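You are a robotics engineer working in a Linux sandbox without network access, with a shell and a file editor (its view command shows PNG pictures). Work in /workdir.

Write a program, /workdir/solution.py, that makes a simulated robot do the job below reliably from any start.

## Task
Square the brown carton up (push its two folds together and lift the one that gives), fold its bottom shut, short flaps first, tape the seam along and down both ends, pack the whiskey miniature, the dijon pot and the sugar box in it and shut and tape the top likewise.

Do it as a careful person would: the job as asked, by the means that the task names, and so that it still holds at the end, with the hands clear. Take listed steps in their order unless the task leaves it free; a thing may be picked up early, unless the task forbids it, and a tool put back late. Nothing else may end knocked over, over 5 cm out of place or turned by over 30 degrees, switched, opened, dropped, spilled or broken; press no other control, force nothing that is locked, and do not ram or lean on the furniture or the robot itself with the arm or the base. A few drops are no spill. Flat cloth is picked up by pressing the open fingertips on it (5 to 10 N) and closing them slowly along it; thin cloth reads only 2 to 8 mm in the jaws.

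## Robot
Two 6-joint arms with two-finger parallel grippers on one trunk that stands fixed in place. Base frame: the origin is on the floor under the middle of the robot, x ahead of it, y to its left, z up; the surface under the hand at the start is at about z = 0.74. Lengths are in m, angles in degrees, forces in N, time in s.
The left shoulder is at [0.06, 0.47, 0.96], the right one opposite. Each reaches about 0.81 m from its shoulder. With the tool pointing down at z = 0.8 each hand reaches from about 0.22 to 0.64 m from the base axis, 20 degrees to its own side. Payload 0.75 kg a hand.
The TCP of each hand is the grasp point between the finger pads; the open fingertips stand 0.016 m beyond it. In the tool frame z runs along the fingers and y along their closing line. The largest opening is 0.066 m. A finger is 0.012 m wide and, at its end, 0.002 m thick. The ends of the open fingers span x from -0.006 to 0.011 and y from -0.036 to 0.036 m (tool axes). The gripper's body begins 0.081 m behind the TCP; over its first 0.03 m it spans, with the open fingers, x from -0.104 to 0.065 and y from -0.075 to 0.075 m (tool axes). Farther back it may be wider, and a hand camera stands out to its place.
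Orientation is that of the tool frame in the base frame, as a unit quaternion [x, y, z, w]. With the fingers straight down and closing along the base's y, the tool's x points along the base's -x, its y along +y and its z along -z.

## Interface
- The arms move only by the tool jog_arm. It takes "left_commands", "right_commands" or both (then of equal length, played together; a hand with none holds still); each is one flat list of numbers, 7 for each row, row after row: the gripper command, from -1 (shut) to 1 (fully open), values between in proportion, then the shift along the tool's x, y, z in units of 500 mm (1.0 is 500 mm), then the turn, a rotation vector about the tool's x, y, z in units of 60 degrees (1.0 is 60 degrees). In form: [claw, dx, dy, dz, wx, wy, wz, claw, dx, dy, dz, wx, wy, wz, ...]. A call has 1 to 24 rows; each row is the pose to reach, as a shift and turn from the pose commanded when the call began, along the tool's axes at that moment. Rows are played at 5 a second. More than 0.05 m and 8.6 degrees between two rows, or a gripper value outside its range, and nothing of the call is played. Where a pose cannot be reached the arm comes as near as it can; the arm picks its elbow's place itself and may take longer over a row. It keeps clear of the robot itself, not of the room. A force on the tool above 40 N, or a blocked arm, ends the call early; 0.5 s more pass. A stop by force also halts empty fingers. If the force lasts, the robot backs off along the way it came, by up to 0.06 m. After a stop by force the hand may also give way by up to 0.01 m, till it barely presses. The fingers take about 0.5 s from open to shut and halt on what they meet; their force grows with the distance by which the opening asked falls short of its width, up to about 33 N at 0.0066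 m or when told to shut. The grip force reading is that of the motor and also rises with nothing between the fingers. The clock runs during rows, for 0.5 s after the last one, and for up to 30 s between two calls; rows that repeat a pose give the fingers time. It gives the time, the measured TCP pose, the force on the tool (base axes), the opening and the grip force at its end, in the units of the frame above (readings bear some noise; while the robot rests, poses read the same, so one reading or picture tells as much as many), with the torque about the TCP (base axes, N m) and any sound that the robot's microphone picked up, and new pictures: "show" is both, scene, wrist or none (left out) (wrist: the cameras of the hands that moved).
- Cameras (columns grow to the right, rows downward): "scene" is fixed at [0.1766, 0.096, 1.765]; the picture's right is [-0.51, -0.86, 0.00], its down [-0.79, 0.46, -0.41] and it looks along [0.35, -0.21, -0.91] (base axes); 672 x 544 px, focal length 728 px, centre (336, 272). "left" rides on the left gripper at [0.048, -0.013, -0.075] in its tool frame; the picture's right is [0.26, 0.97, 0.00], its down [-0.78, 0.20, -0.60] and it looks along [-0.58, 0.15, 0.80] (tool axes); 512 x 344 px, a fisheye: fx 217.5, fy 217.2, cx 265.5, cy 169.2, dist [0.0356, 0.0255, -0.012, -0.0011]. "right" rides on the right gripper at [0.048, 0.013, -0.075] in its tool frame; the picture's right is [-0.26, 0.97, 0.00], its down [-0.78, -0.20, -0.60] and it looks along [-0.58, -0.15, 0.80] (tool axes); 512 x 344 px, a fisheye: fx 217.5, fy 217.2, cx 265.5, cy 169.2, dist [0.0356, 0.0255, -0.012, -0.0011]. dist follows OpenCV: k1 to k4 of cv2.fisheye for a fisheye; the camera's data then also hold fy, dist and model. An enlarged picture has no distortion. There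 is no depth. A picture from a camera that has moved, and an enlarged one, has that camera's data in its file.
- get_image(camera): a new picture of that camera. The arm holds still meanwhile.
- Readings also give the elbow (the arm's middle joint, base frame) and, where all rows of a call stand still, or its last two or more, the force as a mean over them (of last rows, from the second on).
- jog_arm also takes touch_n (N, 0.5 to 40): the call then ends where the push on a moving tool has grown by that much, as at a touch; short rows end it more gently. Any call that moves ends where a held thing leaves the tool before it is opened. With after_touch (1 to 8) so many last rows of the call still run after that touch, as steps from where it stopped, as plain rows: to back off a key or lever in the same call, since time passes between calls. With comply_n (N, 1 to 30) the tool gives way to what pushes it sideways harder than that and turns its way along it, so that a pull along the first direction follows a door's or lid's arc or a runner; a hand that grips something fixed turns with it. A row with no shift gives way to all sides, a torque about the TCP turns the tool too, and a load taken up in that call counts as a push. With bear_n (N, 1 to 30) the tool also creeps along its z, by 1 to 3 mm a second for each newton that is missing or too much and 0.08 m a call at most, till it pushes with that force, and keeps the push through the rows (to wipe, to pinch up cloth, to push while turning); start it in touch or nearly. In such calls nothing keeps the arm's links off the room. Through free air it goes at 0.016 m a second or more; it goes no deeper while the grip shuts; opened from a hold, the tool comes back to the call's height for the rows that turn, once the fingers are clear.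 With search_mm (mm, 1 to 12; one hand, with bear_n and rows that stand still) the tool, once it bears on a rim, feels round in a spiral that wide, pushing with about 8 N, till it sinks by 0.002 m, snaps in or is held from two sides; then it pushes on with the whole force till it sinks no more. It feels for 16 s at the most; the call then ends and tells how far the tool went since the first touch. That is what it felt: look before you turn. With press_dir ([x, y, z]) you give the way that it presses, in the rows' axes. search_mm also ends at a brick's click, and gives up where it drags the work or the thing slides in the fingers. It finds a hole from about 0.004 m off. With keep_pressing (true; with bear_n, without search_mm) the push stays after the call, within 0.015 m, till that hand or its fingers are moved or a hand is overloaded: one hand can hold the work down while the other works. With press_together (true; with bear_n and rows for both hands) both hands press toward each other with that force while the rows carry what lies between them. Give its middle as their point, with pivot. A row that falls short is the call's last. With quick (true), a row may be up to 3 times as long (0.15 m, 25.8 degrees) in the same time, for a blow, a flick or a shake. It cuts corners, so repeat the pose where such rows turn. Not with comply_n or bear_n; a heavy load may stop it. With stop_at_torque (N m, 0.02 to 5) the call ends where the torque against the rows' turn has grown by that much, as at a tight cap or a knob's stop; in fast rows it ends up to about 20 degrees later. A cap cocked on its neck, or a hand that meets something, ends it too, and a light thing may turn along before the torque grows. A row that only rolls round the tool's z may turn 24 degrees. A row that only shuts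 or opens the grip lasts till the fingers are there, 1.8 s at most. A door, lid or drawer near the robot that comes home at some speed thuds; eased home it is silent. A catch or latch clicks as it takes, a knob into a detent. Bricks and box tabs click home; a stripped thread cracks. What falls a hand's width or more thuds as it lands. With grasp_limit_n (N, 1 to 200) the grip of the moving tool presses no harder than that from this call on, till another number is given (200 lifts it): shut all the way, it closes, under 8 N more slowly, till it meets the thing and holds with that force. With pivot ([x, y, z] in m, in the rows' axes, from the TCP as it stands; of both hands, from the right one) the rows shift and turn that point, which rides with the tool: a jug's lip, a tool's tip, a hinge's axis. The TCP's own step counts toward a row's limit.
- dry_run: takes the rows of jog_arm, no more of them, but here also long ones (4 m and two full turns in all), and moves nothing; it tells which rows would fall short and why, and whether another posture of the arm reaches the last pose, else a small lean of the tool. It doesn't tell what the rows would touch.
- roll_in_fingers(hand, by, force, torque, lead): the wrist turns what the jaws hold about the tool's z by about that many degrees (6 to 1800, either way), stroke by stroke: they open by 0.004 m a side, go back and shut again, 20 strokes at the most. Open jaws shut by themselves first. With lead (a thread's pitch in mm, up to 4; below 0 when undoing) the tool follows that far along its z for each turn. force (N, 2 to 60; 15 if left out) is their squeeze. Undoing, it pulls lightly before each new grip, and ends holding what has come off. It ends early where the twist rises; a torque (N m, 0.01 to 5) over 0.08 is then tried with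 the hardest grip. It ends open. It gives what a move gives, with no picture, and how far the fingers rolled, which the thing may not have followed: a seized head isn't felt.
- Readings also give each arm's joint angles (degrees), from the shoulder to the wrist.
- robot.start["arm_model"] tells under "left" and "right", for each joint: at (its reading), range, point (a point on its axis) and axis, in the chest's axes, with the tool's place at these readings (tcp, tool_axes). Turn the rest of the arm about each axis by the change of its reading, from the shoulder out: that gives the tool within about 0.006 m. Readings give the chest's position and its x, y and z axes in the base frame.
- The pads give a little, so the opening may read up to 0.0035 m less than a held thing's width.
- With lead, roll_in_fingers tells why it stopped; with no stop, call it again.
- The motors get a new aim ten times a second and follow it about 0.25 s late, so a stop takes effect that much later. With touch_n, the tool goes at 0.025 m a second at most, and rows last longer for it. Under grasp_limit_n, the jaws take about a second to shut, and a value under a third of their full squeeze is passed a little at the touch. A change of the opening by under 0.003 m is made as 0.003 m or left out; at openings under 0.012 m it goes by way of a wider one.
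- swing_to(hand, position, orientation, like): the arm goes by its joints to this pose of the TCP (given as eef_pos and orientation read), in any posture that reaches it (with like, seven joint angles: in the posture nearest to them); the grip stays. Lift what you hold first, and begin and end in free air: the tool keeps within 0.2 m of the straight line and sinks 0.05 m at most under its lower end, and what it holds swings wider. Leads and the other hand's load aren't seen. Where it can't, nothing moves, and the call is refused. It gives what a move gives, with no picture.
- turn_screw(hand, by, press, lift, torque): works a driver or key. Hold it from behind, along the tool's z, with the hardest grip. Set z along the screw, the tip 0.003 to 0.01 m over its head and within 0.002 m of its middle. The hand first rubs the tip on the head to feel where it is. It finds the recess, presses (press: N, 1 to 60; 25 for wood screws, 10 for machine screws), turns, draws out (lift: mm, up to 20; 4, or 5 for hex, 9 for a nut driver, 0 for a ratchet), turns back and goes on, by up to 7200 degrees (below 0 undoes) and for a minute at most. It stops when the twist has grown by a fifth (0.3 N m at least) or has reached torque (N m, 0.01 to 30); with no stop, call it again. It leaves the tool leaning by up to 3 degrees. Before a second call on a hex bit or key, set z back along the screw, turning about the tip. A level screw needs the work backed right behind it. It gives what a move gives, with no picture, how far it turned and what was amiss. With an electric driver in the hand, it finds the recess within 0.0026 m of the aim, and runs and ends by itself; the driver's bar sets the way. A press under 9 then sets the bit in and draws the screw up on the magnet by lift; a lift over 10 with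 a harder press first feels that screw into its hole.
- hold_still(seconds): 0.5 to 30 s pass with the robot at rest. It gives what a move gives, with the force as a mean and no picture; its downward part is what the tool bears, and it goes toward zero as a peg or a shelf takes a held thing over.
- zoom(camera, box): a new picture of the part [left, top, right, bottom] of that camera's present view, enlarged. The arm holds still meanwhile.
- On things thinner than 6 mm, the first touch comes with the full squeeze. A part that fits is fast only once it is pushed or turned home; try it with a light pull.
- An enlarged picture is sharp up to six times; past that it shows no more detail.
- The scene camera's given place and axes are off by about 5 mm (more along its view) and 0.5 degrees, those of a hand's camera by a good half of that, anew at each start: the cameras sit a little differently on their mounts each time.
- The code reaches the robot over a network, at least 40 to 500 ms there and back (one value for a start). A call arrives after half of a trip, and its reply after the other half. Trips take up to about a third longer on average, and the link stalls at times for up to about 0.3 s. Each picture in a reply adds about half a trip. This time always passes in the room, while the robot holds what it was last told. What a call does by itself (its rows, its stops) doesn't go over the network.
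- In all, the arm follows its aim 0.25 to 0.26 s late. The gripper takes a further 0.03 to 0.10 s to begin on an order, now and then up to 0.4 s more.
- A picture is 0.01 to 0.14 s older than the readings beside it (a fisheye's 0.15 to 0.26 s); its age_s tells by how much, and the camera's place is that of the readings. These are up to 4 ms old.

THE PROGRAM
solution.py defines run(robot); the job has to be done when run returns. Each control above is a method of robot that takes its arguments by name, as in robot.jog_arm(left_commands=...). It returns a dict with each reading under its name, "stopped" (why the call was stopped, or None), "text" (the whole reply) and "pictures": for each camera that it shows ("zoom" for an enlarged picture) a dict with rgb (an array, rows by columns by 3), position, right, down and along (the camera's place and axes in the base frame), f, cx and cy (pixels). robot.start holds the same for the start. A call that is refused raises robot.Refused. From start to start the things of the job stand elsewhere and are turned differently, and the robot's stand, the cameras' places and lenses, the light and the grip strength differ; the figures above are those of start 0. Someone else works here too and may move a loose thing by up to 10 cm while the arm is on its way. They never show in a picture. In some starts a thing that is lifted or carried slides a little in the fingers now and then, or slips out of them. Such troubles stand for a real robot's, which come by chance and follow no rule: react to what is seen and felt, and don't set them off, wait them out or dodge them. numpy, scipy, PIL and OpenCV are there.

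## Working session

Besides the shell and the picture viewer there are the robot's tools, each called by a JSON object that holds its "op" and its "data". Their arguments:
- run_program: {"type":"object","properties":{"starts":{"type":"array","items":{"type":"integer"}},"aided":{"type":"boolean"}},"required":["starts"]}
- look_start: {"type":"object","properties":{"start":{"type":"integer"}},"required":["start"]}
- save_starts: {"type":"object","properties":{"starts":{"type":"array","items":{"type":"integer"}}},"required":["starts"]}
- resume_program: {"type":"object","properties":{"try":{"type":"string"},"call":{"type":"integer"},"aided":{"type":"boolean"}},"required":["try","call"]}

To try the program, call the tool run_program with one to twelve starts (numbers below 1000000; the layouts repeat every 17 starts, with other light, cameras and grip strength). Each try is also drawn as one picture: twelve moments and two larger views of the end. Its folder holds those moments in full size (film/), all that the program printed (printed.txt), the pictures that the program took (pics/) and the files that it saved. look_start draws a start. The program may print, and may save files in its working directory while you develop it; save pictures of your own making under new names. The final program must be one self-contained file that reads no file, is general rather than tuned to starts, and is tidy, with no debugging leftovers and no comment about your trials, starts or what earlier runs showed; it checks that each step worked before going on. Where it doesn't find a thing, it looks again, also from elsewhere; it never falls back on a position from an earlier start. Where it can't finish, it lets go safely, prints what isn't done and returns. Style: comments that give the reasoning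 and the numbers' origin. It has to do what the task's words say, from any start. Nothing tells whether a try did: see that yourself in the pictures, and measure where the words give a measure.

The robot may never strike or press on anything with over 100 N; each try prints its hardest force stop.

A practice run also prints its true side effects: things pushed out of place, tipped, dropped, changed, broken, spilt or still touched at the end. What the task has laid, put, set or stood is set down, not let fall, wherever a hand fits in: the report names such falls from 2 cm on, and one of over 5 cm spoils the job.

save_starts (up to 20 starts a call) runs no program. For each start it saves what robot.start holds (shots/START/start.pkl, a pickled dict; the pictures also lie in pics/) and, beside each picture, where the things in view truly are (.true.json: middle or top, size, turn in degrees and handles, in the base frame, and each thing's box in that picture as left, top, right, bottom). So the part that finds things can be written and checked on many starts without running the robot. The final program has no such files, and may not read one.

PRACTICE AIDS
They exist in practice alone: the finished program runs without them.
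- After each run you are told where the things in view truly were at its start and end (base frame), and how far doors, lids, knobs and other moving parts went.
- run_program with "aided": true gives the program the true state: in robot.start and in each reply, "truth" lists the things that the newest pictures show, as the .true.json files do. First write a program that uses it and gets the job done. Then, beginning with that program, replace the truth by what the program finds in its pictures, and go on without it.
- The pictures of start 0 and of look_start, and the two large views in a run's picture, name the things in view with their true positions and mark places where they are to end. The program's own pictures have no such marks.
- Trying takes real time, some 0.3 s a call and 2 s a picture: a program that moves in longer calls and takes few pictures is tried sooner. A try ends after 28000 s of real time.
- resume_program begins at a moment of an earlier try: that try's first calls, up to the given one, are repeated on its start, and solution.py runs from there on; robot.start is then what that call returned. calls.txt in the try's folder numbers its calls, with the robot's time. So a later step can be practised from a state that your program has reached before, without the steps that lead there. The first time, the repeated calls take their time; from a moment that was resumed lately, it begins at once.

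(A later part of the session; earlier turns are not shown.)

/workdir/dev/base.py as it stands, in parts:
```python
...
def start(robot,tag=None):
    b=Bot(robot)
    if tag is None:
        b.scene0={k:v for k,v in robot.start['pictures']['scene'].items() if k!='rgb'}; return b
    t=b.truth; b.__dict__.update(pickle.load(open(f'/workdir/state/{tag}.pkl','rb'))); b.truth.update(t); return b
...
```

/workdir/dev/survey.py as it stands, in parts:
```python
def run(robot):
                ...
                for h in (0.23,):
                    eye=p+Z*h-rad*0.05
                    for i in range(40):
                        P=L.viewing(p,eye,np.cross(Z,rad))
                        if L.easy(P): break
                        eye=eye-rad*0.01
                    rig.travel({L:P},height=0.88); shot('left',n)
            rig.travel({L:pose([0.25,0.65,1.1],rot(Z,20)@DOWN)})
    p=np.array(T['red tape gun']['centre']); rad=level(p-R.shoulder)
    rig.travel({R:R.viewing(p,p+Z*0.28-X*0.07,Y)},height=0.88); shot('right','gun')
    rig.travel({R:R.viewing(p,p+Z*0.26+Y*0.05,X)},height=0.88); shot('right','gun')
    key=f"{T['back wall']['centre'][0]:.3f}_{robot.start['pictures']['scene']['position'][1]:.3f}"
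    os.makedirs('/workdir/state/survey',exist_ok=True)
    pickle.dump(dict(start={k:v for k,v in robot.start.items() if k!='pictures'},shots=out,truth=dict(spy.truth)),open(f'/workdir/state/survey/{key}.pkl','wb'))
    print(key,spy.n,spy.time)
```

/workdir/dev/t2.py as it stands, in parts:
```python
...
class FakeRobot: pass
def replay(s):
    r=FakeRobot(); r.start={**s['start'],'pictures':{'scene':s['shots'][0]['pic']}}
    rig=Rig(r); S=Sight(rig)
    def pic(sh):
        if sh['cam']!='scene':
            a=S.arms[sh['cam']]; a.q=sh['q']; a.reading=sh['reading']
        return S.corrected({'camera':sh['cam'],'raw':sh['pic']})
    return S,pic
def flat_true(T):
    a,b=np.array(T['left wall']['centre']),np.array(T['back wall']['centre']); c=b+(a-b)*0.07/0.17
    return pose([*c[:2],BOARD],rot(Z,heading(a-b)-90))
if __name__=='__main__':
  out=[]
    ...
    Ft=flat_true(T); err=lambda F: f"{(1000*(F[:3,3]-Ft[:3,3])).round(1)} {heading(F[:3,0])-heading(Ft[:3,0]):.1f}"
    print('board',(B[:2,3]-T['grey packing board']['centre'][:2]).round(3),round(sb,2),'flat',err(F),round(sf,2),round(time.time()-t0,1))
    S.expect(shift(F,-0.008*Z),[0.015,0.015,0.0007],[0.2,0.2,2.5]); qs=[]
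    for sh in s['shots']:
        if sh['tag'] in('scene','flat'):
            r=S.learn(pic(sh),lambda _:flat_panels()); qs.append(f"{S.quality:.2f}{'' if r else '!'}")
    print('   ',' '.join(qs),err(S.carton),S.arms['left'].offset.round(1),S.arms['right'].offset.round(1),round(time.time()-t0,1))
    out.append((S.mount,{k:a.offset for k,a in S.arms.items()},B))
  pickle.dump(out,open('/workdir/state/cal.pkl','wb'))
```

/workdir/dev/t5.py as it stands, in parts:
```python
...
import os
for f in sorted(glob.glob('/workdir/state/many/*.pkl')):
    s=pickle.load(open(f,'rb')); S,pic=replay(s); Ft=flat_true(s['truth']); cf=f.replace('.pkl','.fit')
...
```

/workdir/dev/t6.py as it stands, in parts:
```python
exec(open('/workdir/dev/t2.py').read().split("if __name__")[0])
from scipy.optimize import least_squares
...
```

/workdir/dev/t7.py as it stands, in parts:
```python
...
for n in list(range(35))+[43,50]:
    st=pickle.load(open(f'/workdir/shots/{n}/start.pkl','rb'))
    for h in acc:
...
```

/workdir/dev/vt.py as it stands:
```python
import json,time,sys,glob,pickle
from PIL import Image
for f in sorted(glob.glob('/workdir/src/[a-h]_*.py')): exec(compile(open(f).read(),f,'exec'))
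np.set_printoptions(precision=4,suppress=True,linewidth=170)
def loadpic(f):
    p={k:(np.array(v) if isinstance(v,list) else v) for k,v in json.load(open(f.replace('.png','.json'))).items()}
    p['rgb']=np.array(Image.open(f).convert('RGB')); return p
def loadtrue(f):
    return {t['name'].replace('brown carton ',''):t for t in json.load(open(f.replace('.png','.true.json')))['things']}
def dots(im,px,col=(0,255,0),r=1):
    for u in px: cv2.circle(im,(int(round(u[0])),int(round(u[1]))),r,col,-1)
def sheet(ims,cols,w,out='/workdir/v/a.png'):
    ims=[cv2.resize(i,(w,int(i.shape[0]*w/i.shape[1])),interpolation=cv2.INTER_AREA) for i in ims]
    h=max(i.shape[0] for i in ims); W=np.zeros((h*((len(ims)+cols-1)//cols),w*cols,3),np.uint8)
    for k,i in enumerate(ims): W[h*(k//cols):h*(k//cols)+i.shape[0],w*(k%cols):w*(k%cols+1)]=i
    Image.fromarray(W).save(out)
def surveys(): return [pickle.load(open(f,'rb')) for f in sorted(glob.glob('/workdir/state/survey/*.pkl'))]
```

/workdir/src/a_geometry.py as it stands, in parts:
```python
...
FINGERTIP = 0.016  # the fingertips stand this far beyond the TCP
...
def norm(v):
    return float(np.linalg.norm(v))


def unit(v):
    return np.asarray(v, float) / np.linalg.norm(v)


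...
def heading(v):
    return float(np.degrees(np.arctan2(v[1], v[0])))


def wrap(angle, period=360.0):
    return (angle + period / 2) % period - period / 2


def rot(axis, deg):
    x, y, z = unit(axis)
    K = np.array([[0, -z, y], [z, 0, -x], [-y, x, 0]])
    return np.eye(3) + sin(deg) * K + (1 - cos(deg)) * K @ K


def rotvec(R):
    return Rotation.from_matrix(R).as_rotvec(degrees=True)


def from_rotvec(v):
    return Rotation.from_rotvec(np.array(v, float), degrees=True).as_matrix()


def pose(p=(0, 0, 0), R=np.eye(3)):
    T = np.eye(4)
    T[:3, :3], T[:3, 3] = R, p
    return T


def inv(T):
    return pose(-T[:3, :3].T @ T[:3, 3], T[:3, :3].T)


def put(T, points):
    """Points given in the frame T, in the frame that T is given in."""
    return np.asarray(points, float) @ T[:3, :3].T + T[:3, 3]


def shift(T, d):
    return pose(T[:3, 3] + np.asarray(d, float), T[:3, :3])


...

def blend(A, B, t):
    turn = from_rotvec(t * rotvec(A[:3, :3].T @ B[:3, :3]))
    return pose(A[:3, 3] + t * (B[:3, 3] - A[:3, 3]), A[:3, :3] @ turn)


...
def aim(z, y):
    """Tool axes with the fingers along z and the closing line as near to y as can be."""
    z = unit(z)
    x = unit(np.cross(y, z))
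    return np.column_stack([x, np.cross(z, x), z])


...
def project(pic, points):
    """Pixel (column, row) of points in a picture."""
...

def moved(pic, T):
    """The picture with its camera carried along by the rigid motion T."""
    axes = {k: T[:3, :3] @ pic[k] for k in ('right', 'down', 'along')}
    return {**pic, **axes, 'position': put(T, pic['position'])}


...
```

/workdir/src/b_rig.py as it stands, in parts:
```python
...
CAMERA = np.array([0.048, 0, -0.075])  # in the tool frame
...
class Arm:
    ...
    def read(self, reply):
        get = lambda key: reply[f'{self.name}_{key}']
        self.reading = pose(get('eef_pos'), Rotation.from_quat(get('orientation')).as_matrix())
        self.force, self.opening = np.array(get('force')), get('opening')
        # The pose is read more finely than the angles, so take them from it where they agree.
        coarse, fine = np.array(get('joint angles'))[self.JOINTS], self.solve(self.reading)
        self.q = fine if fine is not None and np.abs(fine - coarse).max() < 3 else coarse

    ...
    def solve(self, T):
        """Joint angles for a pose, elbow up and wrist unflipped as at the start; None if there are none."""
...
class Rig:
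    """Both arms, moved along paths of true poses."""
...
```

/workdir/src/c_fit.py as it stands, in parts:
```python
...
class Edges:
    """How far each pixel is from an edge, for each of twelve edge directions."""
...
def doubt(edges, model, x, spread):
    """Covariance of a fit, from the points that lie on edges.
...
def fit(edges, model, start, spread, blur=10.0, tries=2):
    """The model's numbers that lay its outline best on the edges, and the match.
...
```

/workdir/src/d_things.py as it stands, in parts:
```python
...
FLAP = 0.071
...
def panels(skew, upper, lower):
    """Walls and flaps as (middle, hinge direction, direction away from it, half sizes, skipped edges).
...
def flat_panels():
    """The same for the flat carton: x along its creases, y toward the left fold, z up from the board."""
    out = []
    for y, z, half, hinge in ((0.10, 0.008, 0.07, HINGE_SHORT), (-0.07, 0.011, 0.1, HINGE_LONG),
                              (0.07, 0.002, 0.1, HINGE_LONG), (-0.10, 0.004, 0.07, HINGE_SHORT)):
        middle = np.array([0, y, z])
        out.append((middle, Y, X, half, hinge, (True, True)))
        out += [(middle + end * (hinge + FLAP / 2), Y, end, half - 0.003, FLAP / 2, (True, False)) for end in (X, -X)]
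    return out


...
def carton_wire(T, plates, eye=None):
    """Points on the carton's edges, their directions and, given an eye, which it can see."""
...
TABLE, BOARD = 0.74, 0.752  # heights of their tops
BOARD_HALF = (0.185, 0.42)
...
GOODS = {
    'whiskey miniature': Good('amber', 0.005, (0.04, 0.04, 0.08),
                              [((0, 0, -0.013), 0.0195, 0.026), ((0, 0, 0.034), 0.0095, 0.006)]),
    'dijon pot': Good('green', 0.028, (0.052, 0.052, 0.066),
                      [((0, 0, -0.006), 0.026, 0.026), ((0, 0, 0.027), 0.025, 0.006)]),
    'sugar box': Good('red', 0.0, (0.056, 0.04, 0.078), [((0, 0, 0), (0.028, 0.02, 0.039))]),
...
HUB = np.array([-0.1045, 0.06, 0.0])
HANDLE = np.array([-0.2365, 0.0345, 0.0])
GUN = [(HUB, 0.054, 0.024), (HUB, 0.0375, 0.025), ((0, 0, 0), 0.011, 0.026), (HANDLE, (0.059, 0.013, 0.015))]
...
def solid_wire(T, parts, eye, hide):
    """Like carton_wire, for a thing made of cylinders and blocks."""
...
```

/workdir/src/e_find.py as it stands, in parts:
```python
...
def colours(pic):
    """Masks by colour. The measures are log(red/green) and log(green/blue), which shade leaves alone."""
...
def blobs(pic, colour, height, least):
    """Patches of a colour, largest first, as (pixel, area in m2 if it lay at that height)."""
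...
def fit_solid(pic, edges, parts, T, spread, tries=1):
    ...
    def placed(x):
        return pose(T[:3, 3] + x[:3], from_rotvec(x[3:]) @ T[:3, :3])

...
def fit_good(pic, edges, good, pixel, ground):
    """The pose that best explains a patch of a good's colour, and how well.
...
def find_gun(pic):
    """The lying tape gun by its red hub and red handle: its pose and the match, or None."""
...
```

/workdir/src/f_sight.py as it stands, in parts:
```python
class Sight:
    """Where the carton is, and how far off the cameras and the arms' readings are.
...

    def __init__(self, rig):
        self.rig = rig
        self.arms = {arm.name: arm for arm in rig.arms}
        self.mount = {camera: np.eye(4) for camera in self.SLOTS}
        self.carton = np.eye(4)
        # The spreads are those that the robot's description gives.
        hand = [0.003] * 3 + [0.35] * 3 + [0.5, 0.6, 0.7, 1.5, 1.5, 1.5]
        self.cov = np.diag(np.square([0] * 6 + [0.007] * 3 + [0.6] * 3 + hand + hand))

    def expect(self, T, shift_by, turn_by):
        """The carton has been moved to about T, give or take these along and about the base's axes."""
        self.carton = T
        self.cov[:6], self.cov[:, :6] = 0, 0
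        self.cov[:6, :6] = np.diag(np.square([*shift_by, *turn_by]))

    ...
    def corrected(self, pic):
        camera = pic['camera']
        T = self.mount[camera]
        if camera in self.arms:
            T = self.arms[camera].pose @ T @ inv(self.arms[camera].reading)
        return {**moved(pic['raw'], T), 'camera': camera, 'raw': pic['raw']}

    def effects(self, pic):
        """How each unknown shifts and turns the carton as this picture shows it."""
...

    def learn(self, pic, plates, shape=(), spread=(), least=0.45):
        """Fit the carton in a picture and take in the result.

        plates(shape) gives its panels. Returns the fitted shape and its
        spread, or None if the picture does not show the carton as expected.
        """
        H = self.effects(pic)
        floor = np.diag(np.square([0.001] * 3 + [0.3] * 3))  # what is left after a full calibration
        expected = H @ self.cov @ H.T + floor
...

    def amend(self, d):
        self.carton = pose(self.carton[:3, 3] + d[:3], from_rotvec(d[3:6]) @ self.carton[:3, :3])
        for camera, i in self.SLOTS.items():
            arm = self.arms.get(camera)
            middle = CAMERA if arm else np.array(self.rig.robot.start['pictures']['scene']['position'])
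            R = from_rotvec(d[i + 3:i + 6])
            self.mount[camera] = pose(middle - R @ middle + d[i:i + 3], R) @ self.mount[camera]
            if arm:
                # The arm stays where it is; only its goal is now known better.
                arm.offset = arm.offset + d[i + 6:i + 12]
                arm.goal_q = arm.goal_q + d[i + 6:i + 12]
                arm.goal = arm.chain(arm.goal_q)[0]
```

View /workdir/v/a.png

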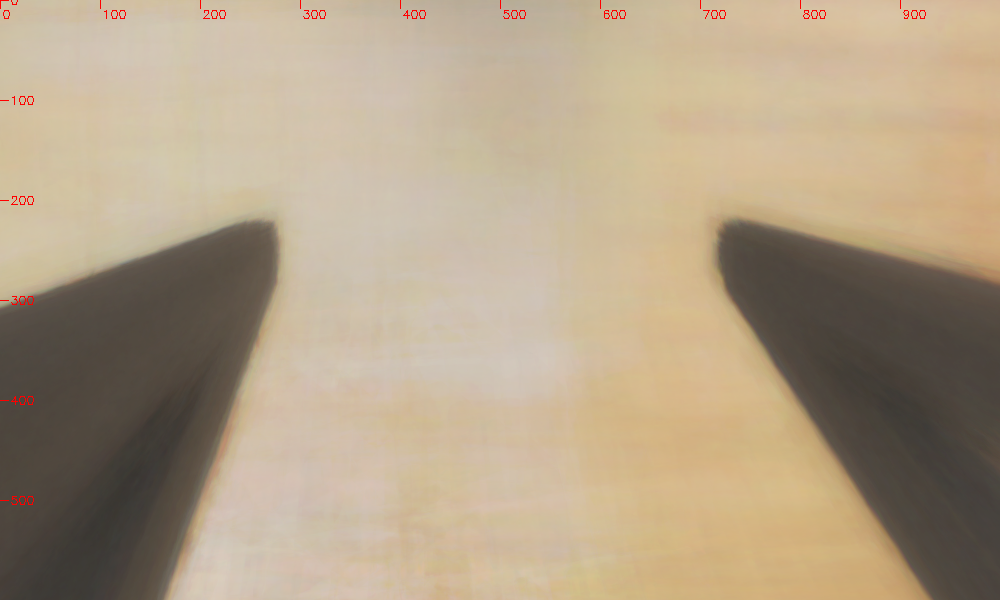

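```bash
cd /workdir; python3 - <<'E'
p='/workdir/src/f_sight.py'; s=open(p).read()
s=s.replace('''        # The spreads are those that the robot's description gives.
        hand = [0.003] * 3 + [0.35] * 3 + [0.5, 0.6, 0.7, 1.5, 1.5, 1.5]
''','''        # The spreads follow the robot's description, with room for its worse cases.
        hand = [0.003] * 3 + [0.35] * 3 + [1.2, 0.7, 0.8, 3.5, 2.5, 2.5]
''')
s=s.replace('''joints

    def __init__''','''joints
    # The outline of the open fingertips, as the left camera sees it on the plane of their ends (tool x, y).
    FINGERS = [[(0.001, -0.0545), (0.007, -0.0383), (0.007, -0.0336), (-0.0025, -0.0335), (-0.02, -0.0397)],
               [(0.003, 0.0545), (0.0073, 0.0368), (0.007, 0.033), (-0.0025, 0.0333), (-0.02, 0.045)]]

    def __init__''')
i=s.index('    def learn(');j=s.index('    def amend(')
s=s[:i]+'''    def learn_mount(self, pic):
        """The open fingertips are in every picture of a hand's camera and show how it sits."""
        arm, first = self.arms[pic['camera']], self.SLOTS[pic['camera']]
        lines = [(np.array([*a, FINGERTIP]), np.array([*b, FINGERTIP]))
                 for outline in np.multiply(self.FINGERS, [1, arm.out[1]]) for a, b in zip(outline, outline[1:])]
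        along = [(a + t * (b - a), unit(b - a)) for a, b in lines for t in np.linspace(0.15, 0.85, 8)]
        points, tangents = np.transpose(along, (1, 0, 2))
        in_tool = moved(self.corrected(pic), inv(arm.pose))

        def model(x, _):
            return moved(in_tool, twist(x, CAMERA)), points, tangents, np.ones(len(points), bool)

        edges, spread = Edges(pic), np.array([0.003] * 3 + [0.05] * 3)
        x, quality = fit(edges, model, np.zeros(6), spread, 10)
        if quality > 0.7:
            # A turn of the camera looks like a shift at the fingertips; the filter sorts them out.
            H = np.zeros((3, len(self.cov)))
            H[:, first:first + 6] = np.hstack([np.eye(3), np.radians(np.cross(np.eye(3), FINGERTIP * Z - CAMERA)).T])
            noise = doubt(edges, model, x, spread)[:3, :3] + 0.0005**2 * np.eye(3)
            self.absorb(lambda: (x[:3], H), noise, rounds=1)

    def learn(self, pic, plates, shape=(), spread=(), least=0.45):
        """Fit the carton in a picture and take in the result.

        plates(shape) gives its panels. Returns the fitted shape and its
        spread, or None if the picture does not show the carton as expected.
        """
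        pic = self.corrected(pic)
        if pic['camera'] in self.arms:
            # The offsets change a little with the posture, so older pictures count for less.
            joints = self.SLOTS[pic['camera']] + 6 + np.arange(6)
            self.cov[joints, joints] += 0.06**2
        H = self.effects(pic)
        floor = np.diag(np.square([0.001] * 3 + [0.3] * 3))  # what is left after a full calibration
        expected = H @ self.cov @ H.T + floor
        root = np.linalg.cholesky(expected)

        def shown(x):
            return twist(root @ x[:6], self.carton[:3, 3]) @ self.carton

        def model(x, hide):
            return (pic, *carton_wire(shown(x), plates(x[6:]), pic['position'] if hide else None))

        edges = Edges(pic, colours(pic)['brown'])
        spread = np.array([1.2] * 6 + list(spread))
        scale = pic['f'] / norm(self.carton[:3, 3] - pic['position'])
        blur = np.clip(1.2 * scale * np.sqrt(np.trace(expected[:3, :3])), 6, 30)
        x, self.quality = fit(edges, model, [0] * 6 + list(shape), spread, blur, tries=4 if blur > 20 else 2)
        cov = doubt(edges, model, x, spread)
        seen, noise = root @ x[:6], root @ cov[:6, :6] @ root.T + floor
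        # 35 is far out for the chi-square of six numbers.
        if self.quality < least or seen @ np.linalg.solve(expected + noise, seen) > 35:
            return None
        from_camera = inv(camera_pose(pic)) @ shown(x)

        def measure():
            now = self.corrected(pic)
            T = camera_pose(now) @ from_camera
            misfit = [*(T[:3, 3] - self.carton[:3, 3]), *rotvec(T[:3, :3] @ self.carton[:3, :3].T)]
            return np.array(misfit), self.effects(now)

        self.absorb(measure, noise)
        return x[6:], np.sqrt(np.diag(cov)[6:])

    def absorb(self, measure, noise, rounds=3):
        """A Kalman update; it is repeated since a wrist can be off by more than a linear step."""
        total = np.zeros(len(self.cov))
        for _ in range(rounds):
            misfit, H = measure()
            gain = self.cov @ H.T @ np.linalg.inv(H @ self.cov @ H.T + noise)
            step = gain @ (misfit + H @ total) - total
            self.amend(step)
            total += step
        self.cov -= gain @ H @ self.cov
        self.cov = (self.cov + self.cov.T) / 2

'''+s[j:]
s=s.replace("self.carton = pose(self.carton[:3, 3] + d[:3], from_rotvec(d[3:6]) @ self.carton[:3, :3])\n        for","self.carton = twist(d[:6], self.carton[:3, 3]) @ self.carton\n        for")
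s=s.replace('''            R = from_rotvec(d[i + 3:i + 6])
            self.mount[camera] = pose(middle - R @ middle + d[i:i + 3], R) @ self.mount[camera]
''','''            self.mount[camera] = twist(d[i:i + 6], middle) @ self.mount[camera]
''')
open(p,'w').write(s)
p='/workdir/src/a_geometry.py'; s=open(p).read()
s=s.replace('''def blend(A''','''def twist(x, point):
    """The motion that turns about a point by the rotation vector x[3:] and shifts by x[:3]."""
    R = from_rotvec(x[3:6])
    return pose(point - R @ point + x[:3], R)


def blend(A''')
s=s.replace('''def moved(pic''','''def camera_pose(pic):
    return pose(pic['position'], Rotation.from_matrix(np.column_stack([pic['right'], pic['down'], pic['along']])).as_matrix())


def moved(pic''').replace("    return pose(pic['position'], Rotation.from_matrix(np.column_stack([pic['right'], pic['down'], pic['along']])).as_matrix())","    return pose(pic['position'], aim(pic['along'], pic['down']))")
open(p,'w').write(s)
p='/workdir/src/d_things.py'; s=open(p).read()
s=s.replace('''        middle = np.array([0, y, z])
        out.append((middle, Y, X, half, hinge, (True, True)))
        out += [(middle + end * (hinge + FLAP / 2), Y, end,''','''        # The short walls slope from the lower layer to the upper one.
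        middle, u = np.array([0, y, z]), rot(X, -2 * (half < 0.1)) @ Y
        out.append((middle, u, X, half, hinge, (True, True)))
        out += [(middle + end * (hinge + FLAP / 2), u, end,''')
open(p,'w').write(s)
p='/workdir/src/e_find.py'; s=open(p).read()
s=s.replace("return pose(T[:3, 3] + x[:3], from_rotvec(x[3:]) @ T[:3, :3])","return twist(x, T[:3, 3]) @ T")
open(p,'w').write(s)
p='/workdir/dev/t2.py'; s=open(p).read()
s=s.replace("            r=S.learn(","            if sh['cam']!='scene' and len(qs) in (1,2,5,6): S.learn_mount(pic(sh))\n            r=S.learn(")
s=s.replace("round(time.time()-t0,1))\n    out","(S.mount['left'][:3,3]*1e3).round(1),(S.mount['right'][:3,3]*1e3).round(1))\n    out").replace("    print('board'","    0 and print('board'")
open(p,'w').write(s)
E
python3 dev/t2.py; cat > dev/t8.py <<'E'
exec(open('/workdir/dev/t2.py').read().split("if __name__")[0])
for f in sorted(glob.glob('/workdir/state/many/*.pkl')):
    s=pickle.load(open(f,'rb')); S,pic=replay(s); Ft=flat_true(s['truth']); S.expect(Ft,[.01,.01,.0007],[.2,.2,2])
    for k,sh in enumerate(s['shots']):
        if k in (1,2,19,20): S.learn_mount(pic(sh))
        S.learn(pic(sh),lambda _:flat_panels())
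        if k in (2,18,20,36): a=S.arms[sh['cam']]; print(f[-9:-4],k,a.offset.round(1),(S.mount[a.name][:3,3]*1e3).round(1),rotvec(S.mount[a.name][:3,:3]).round(2),((S.carton-Ft)[:3,3]*1e3).round(1))
E
python3 dev/t8.py
```

```text
    0.91 0.74 0.78 0.85 0.85 0.67 0.78 0.81 0.86 [ 9.3 -1.1  0. ] 0.4 [-0.7 -0.1  0.   1.8 -2.2 -1.6] [-0.1  0.1 -0.2 -0.4 -2.7  3.1] [-1.   3.7 -0.4] [ 0.3 -1.5  0. ]
    0.90 0.80 0.79 0.82 0.85 0.73 0.83 0.84 0.87 [ 8.2  1.4 -0.1] 0.1 [-1.3  0.1  0.1  0.7  1.  -1.5] [ 0.6  0.3 -0.3 -1.3 -2.   0.3] [-3.6 -1.  -2. ] [-1.   0.9 -0.3]
    0.89 0.79 0.85 0.88 0.86 0.68 0.76 0.79 0.84 [4.7 0.8 0. ] 0.7 [-1.1  0.2  0.3  1.3 -0.3  0.4] [ 0.1 -0.  -0.3  0.2 -1.1 -1.4] [ 3.3  1.2 -4.6] [-3.1  3.7 -2.3]
    0.84 0.75 0.73 0.81 0.77 0.68 0.71 0.72 0.79 [ 9.2  6.9 -0. ] 0.8 [-1.4  0.2  0.5  1.8 -0.2 -2.7] [-2.4  0.4 -0.8  9.4 -1.8 -1.7] [ 2.4  0.9 -4.2] [ 2.4  2.4 -3.3]
    0.89 0.81 0.83 0.86 0.88 0.64 0.69 0.72 0.83 [ 5.1 -3.4  0. ] -0.3 [-0.7  0.4 -0.1  1.7 -1.  -0.2] [ 0.4  0.   0.2 -2.2 -1.5 -1.7] [ 7.8  1.3 -8.8] [-3.4 -1.5  0.7]
    0.91 0.65 0.72 0.72 0.80 0.72 0.80 0.83 0.89 [ 5.  -3.8 -0. ] 0.1 [-1.  -0.1  0.   2.5 -0.8  0.8] [-0.2  0.2 -0.1 -1.1 -1.1 -3. ] [ 4.2 -0.3 -3.2] [ 0.7 -0.7 -2.2]
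    0.89 0.77 0.80 0.88 0.87 0.68 0.84 0.79 0.84 [-1.9  1.7  0. ] -0.5 [ 0.5  0.2  0.1 -2.4  1.2 -4.5] [-0.1  0.1 -0.1  0.8  1.3  2.8] [-0.3  0.5 -3.3] [-2.7  1.6  4.8]
    0.92 0.79 0.78 0.86 0.85 0.62 0.66 0.63 0.78 [-0.3 -0.4  0.1] 0.1 [-0.7  0.2  0.1  0.7  1.4 -3.5] [ 0.6  0.1  0.1 -1.9 -0.7 -0.2] [ 4.9 -3.1 -4.2] [-4.7 -2.4  4.5]
0.372 2 [-0.5  0.2  0.2  1.  -0.6  0.9] [ 2.4  0.4 -5.4] [ 0.01  0.   -0.02] [-0.7 -1.9 -0. ]
0.372 18 [-0.9 -0.1  0.8  1.5 -0.6  0.3] [ 2.6  0.5 -5.3] [-0.33  0.04 -0.03] [0.  0.2 0. ]
0.372 20 [ 0.4  0.2 -0.2  0.3 -1.1 -1.1] [-2.4  3.  -2. ] [-0.01 -0.14 -0.07] [3.3 1.6 0.1]
0.372 36 [ 0.3  0.1 -0.4  0.3 -1.1 -1.1] [-2.3  3.1 -1.9] [-0.08 -0.07 -0.05] [ 4.8  2.4 -0. ]
0.400 2 [-0.2  0.1 -0.2  1.3  0.4 -1.7] [ 2.6  0.1 -3.8] [-0.05 -0.    0.04] [-3.6  1.6  0.1]
0.400 18 [-0.4  0.2 -0.2  1.7  0.5 -2.1] [ 2.5  0.3 -3.8] [-0.11 -0.08  0.05] [-3.   0.9  0.1]
0.400 20 [-2.7 -0.1  0.   9.7 -1.5 -2.6] [ 3.4  2.5 -3.8] [-0.4  -0.07 -0.06] [ 4.5  5.4 -0. ]
0.400 36 [-3.1 -0.2 -0.  10.  -1.7 -2.8] [ 3.5  2.3 -3.8] [-0.04 -0.01 -0.05] [6.5 5.9 0.1]
0.481 2 [-0.3  0.2 -0.1  0.4  1.7 -2.6] [ 4.2 -2.9 -4.5] [0.09 0.11 0.08] [-4.  -0.6  0.1]
0.481 18 [-0.5  0.1  0.1  0.8  1.8 -2.9] [ 4.1 -2.9 -4.4] [-0.07 -0.04  0.11] [-4.8 -0.6  0.1]
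0.481 20 [ 1.   0.   0.1 -2.  -0.5 -0. ] [-4.8 -2.6  4.9] [ 0.04 -0.11  0.03] [-2.2  0.9  0.1]
0.481 36 [ 1.1  0.1 -0.1 -2.1 -0.5  0.1] [-4.7 -2.7  5. ] [-0.09 -0.1   0.04] [-1.6  1.4 -0.1]
```

```bash
cd /workdir; cat > dev/t9.py <<'E'
exec(open('/workdir/dev/t2.py').read().split("if __name__")[0])
out={'left':[],'right':[]}
for n in list(range(35))+[43,50]:
    r=FakeRobot(); r.start=pickle.load(open(f'/workdir/shots/{n}/start.pkl','rb')); S=Sight(Rig(r))
    for h in out:
        S.learn_mount({'camera':h,'raw':r.start['pictures'][h]}); m=put(S.mount[h],CAMERA)-CAMERA
        if norm(m)>0: out[h].append(m*1e3)
for h,v in out.items(): print(h,len(v),np.mean(v,0).round(1),np.median(v,0).round(1),np.std(v,0).round(1))
E
python3 dev/t9.py
```

```text
Traceback (most recent call last):
  File "/workdir/dev/t9.py", line 6, in <module>
    S.learn_mount({'camera':h,'raw':r.start['pictures'][h]}); m=put(S.mount[h],CAMERA)-CAMERA
    ~~~~~~~~~~~~~^^^^^^^^^^^^^^^^^^^^^^^^^^^^^^^^^^^^^^^^^^^
  File "/workdir/src/f_sight.py", line 73, in learn_mount
    edges, spread = Edges(pic), np.array([0.003] * 3 + [0.05] * 3)
                    ~~~~~^^^^^
  File "/workdir/src/c_fit.py", line 13, in __init__
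    rgb = pic['rgb'].astype(np.float32)
          ~~~^^^^^^^
KeyError: 'rgb'
```

```bash
cd /workdir; sed -i "s/S.learn_mount({'camera':h,'raw':r.start\['pictures'\]\[h\]})/S.learn_mount(S.corrected({'camera':h,'raw':r.start['pictures'][h]}))/" dev/t9.py; python3 dev/t9.py
```

```text
left 37 [ 0.4  0.1 -1.2] [ 0.1 -0.2 -1. ] [2.6 1.9 2.8]
right 37 [-0.6 -0.  -0.7] [-0.3  0.4 -0.4] [2.3 2.1 2.4]
```

```bash
cd /workdir; cat > dev/t10.py <<'E'
exec(open('/workdir/dev/t2.py').read().split("if __name__")[0])
cal=pickle.load(open('/workdir/state/cal.pkl','rb')); ims=[]
for n,s in enumerate(surveys()):
    S,pic=replay(s); S.mount=cal[n][0]; B=cal[n][2]; T=s['truth']
    for k,a in S.arms.items(): a.offset=cal[n][1][k]
    ground=lambda p: BOARD if (np.abs(put(inv(B),p))[:2]<BOARD_HALF).all() else TABLE
    line=''
    for sh in s['shots']:
        p=pic(sh); t0=time.time()
        if sh['tag'] in GOODS:
            g=GOODS[sh['tag']]; t=T[sh['tag']]; bl=blobs(p,g.colour,0.8,0.00012); u=project(p,t['centre'])
            px,area=min(bl,key=lambda b:norm(b[0]-u))
            P,q=fit_good(p,Edges(p),g,px,ground)
            line+=f"{sh['tag'][0]} n{len(bl)} a{area*1e4:.0f} {((P[:3,3]-t['centre'])*1e3).round(0)} t{np.degrees(np.arccos(P[2,2])):.0f}/{t['tilt']} q{q:.2f} "+(f"y{wrap(heading(P[:3,0])-t['yaw'],180):.0f} " if g.colour=='red' else '')+'| '
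            pts,_,seen=solid_wire(P,g.parts,p['position'],True)
        elif sh['tag']=='gun':
            r=find_gun(p)
            if r is None: line+='gun none | '; continue
            P,q=r; t=T['red tape gun']; line+=f"g {((put(P,[-.1425,.0515,0])-t['centre'])*1e3).round(0)} {heading(P[:3,0])-t['yaw']:.1f} q{q:.2f} | "
            pts,_,seen=solid_wire(P,GUN,p['position'],True); u=project(p,t['centre'])
        else: continue
        if n in (0,4):
            k=4 if sh['tag'] in GOODS else 1.5; im=cv2.resize(p['rgb'],None,fx=k,fy=k); dots(im,project(p,pts[seen])*k+k/2-.5,(0,255,255),2)
            im=np.pad(im,((200,200),(200,200),(0,0))); a=(u*k).astype(int); ims.append(im[a[1]:a[1]+400,a[0]:a[0]+400].copy())
    print(line)
sheet(ims,5,320)
E
time python3 dev/t10.py
```

```text
w n1 a18 [10. -4. -5.] t92/91 q0.69 | d n1 a25 [12. -5.  1.] t7/0 q0.96 | s n1 a25 [10. -2.  0.] t1/0 q0.90 y-0 | g [ 8.  0. -1.] 0.9 q0.82 | g [ 9. -0. -0.] 1.5 q0.76 | 
w n3 a6 [-1. -0. -3.] t1/0 q0.87 | d n1 a23 [1. 5. 1.] t1/0 q0.93 | s n1 a30 [1. 6. 2.] t2/0 q0.93 y1 | g [8. 2. 1.] 1.3 q0.78 | g [ 8. -1. -1.] 1.3 q0.76 | 
w n1 a7 [ 3.  1. -5.] t2/0 q0.81 | d n1 a21 [ 5. -2.  1.] t8/0 q0.97 | s n2 a26 [ 2.  5. -3.] t1/0 q0.78 y-2 | g [5. 1. 1.] 1.8 q0.77 | g [5. 1. 1.] 2.6 q0.72 | 
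w n3 a10 [ 5. -0. -3.] t6/0 q0.70 | d n1 a23 [ 5.  2. -3.] t9/0 q0.94 | s n3 a31 [ 6.  2. -5.] t2/0 q0.82 y2 | g [ 8.  9. -0.] 0.9 q0.82 | g [8. 5. 0.] 2.2 q0.65 | 
w n1 a6 [ 5. -4. -4.] t5/0 q0.78 | d n1 a3 [ 4. -1.  1.] t88/91 q0.88 | s n3 a31 [ 7. -3. -4.] t1/0 q0.94 y0 | g [ 3. -4. -2.] 0.7 q0.80 | g [ 1. -3. -1.] 1.5 q0.71 | 
w n1 a8 [ 6. -6. -2.] t6/0 q0.70 | d n1 a23 [ 3. -4. -3.] t1/0 q0.91 | s n1 a30 [ 5. -3. -1.] t2/0 q0.97 y1 | g [ 2. -1. -0.] 0.0 q0.81 | g [ 2. -2.  1.] 1.6 q0.75 | 
w n2 a8 [-1. -8. -3.] t91/91 q0.68 | d n1 a23 [-2.  0. -3.] t2/0 q0.88 | s n1 a37 [-2.  1. -1.] t1/0 q0.93 y0 | g [-3.  4.  0.] 0.2 q0.82 | g [-3.  3. -0.] 1.2 q0.75 | 
w n2 a11 [ -2.   0. -10.] t0/0 q0.83 | d n1 a23 [-2.  0. -2.] t1/0 q0.90 | s n4 a27 [-1.  0. -4.] t1/0 q0.92 y-0 | g [ 1. -0. -2.] 0.5 q0.80 | g [ 1. -1. -1.] 1.8 q0.71 | 
real	0m45.243s
user	1m16.793s
sys	0m0.447s
```

View /workdir/v/a.png

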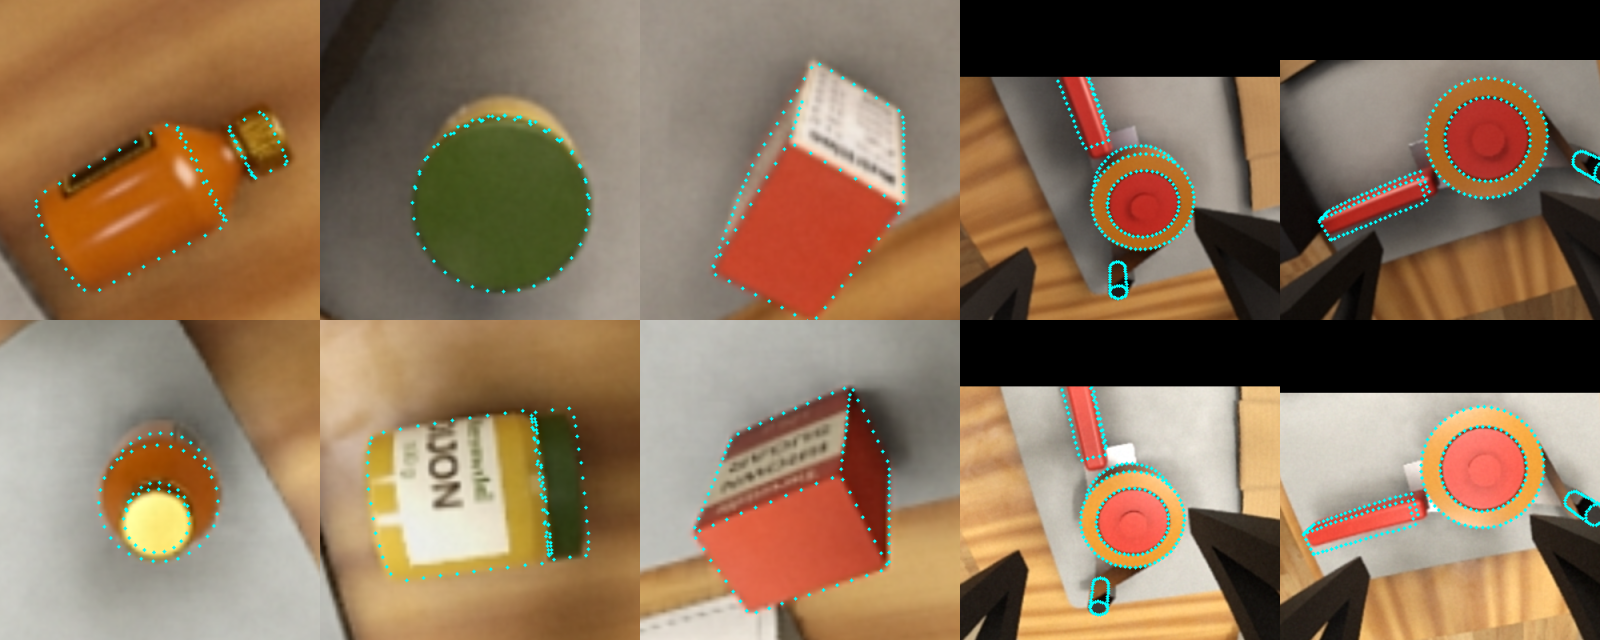

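```bash
cd /workdir; cat > dev/t11.py <<'E'
exec(open('/workdir/dev/t2.py').read().split("if __name__")[0])
cal=pickle.load(open('/workdir/state/cal.pkl','rb')); V=[]
for n,s in enumerate(surveys()):
    S,pic=replay(s); S.mount=cal[n][0]; T=s['truth']
    for k,a in S.arms.items(): a.offset=cal[n][1][k]
    ps=[pic(sh) for sh in s['shots'] if sh['tag']=='gun']
    for p in ps:
        P,q=find_gun(p); hub=put(P,HUB); R=rot(Z,T['red tape gun']['yaw']); P=pose(hub-R@HUB,R); P[2,3]=0.781; E=Edges(p)
        def model(x,hide):
            parts=[(HUB,0.054,0.024),(HUB,0.0375,0.025),((x[3],x[4],0),0.011,0.026),(HANDLE+[x[5],x[6],0],np.array([0.0605,0.011,0.0152])+x[7:10]*[1,1,1])]
            try: return (p,*solid_wire(shift(P,x[:3]),[(a,*b) for a,*b in parts[:3]]+[(parts[3][0],np.clip(parts[3][1],[.0601,.0101,.0134],[.0632,.0132,.0166]))],p['position'],hide))
            except Exception as e: raise
        x,q=fit(E,model,np.zeros(10),[.002,.002,.002,.004,.004,.005,.004,.001,.001,.001],5); V.append([*x*1e3,q])
V=np.array(V); print(np.median(V[::2],0).round(2),np.median(V[1::2],0).round(2),V.std(0).round(1),sep='\n')
E
python3 dev/t11.py
```

```text
[ 0.13  0.49  0.07  0.43  0.69  7.58 -1.54  0.27 -0.27 -0.03  0.86]
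[ 0.05  0.14  0.29  0.59  2.16  5.34 -1.48  0.24 -0.91 -0.24  0.84]
[0.4 0.3 0.8 0.7 2.  1.4 0.9 0.2 0.3 0.2 0. ]
```

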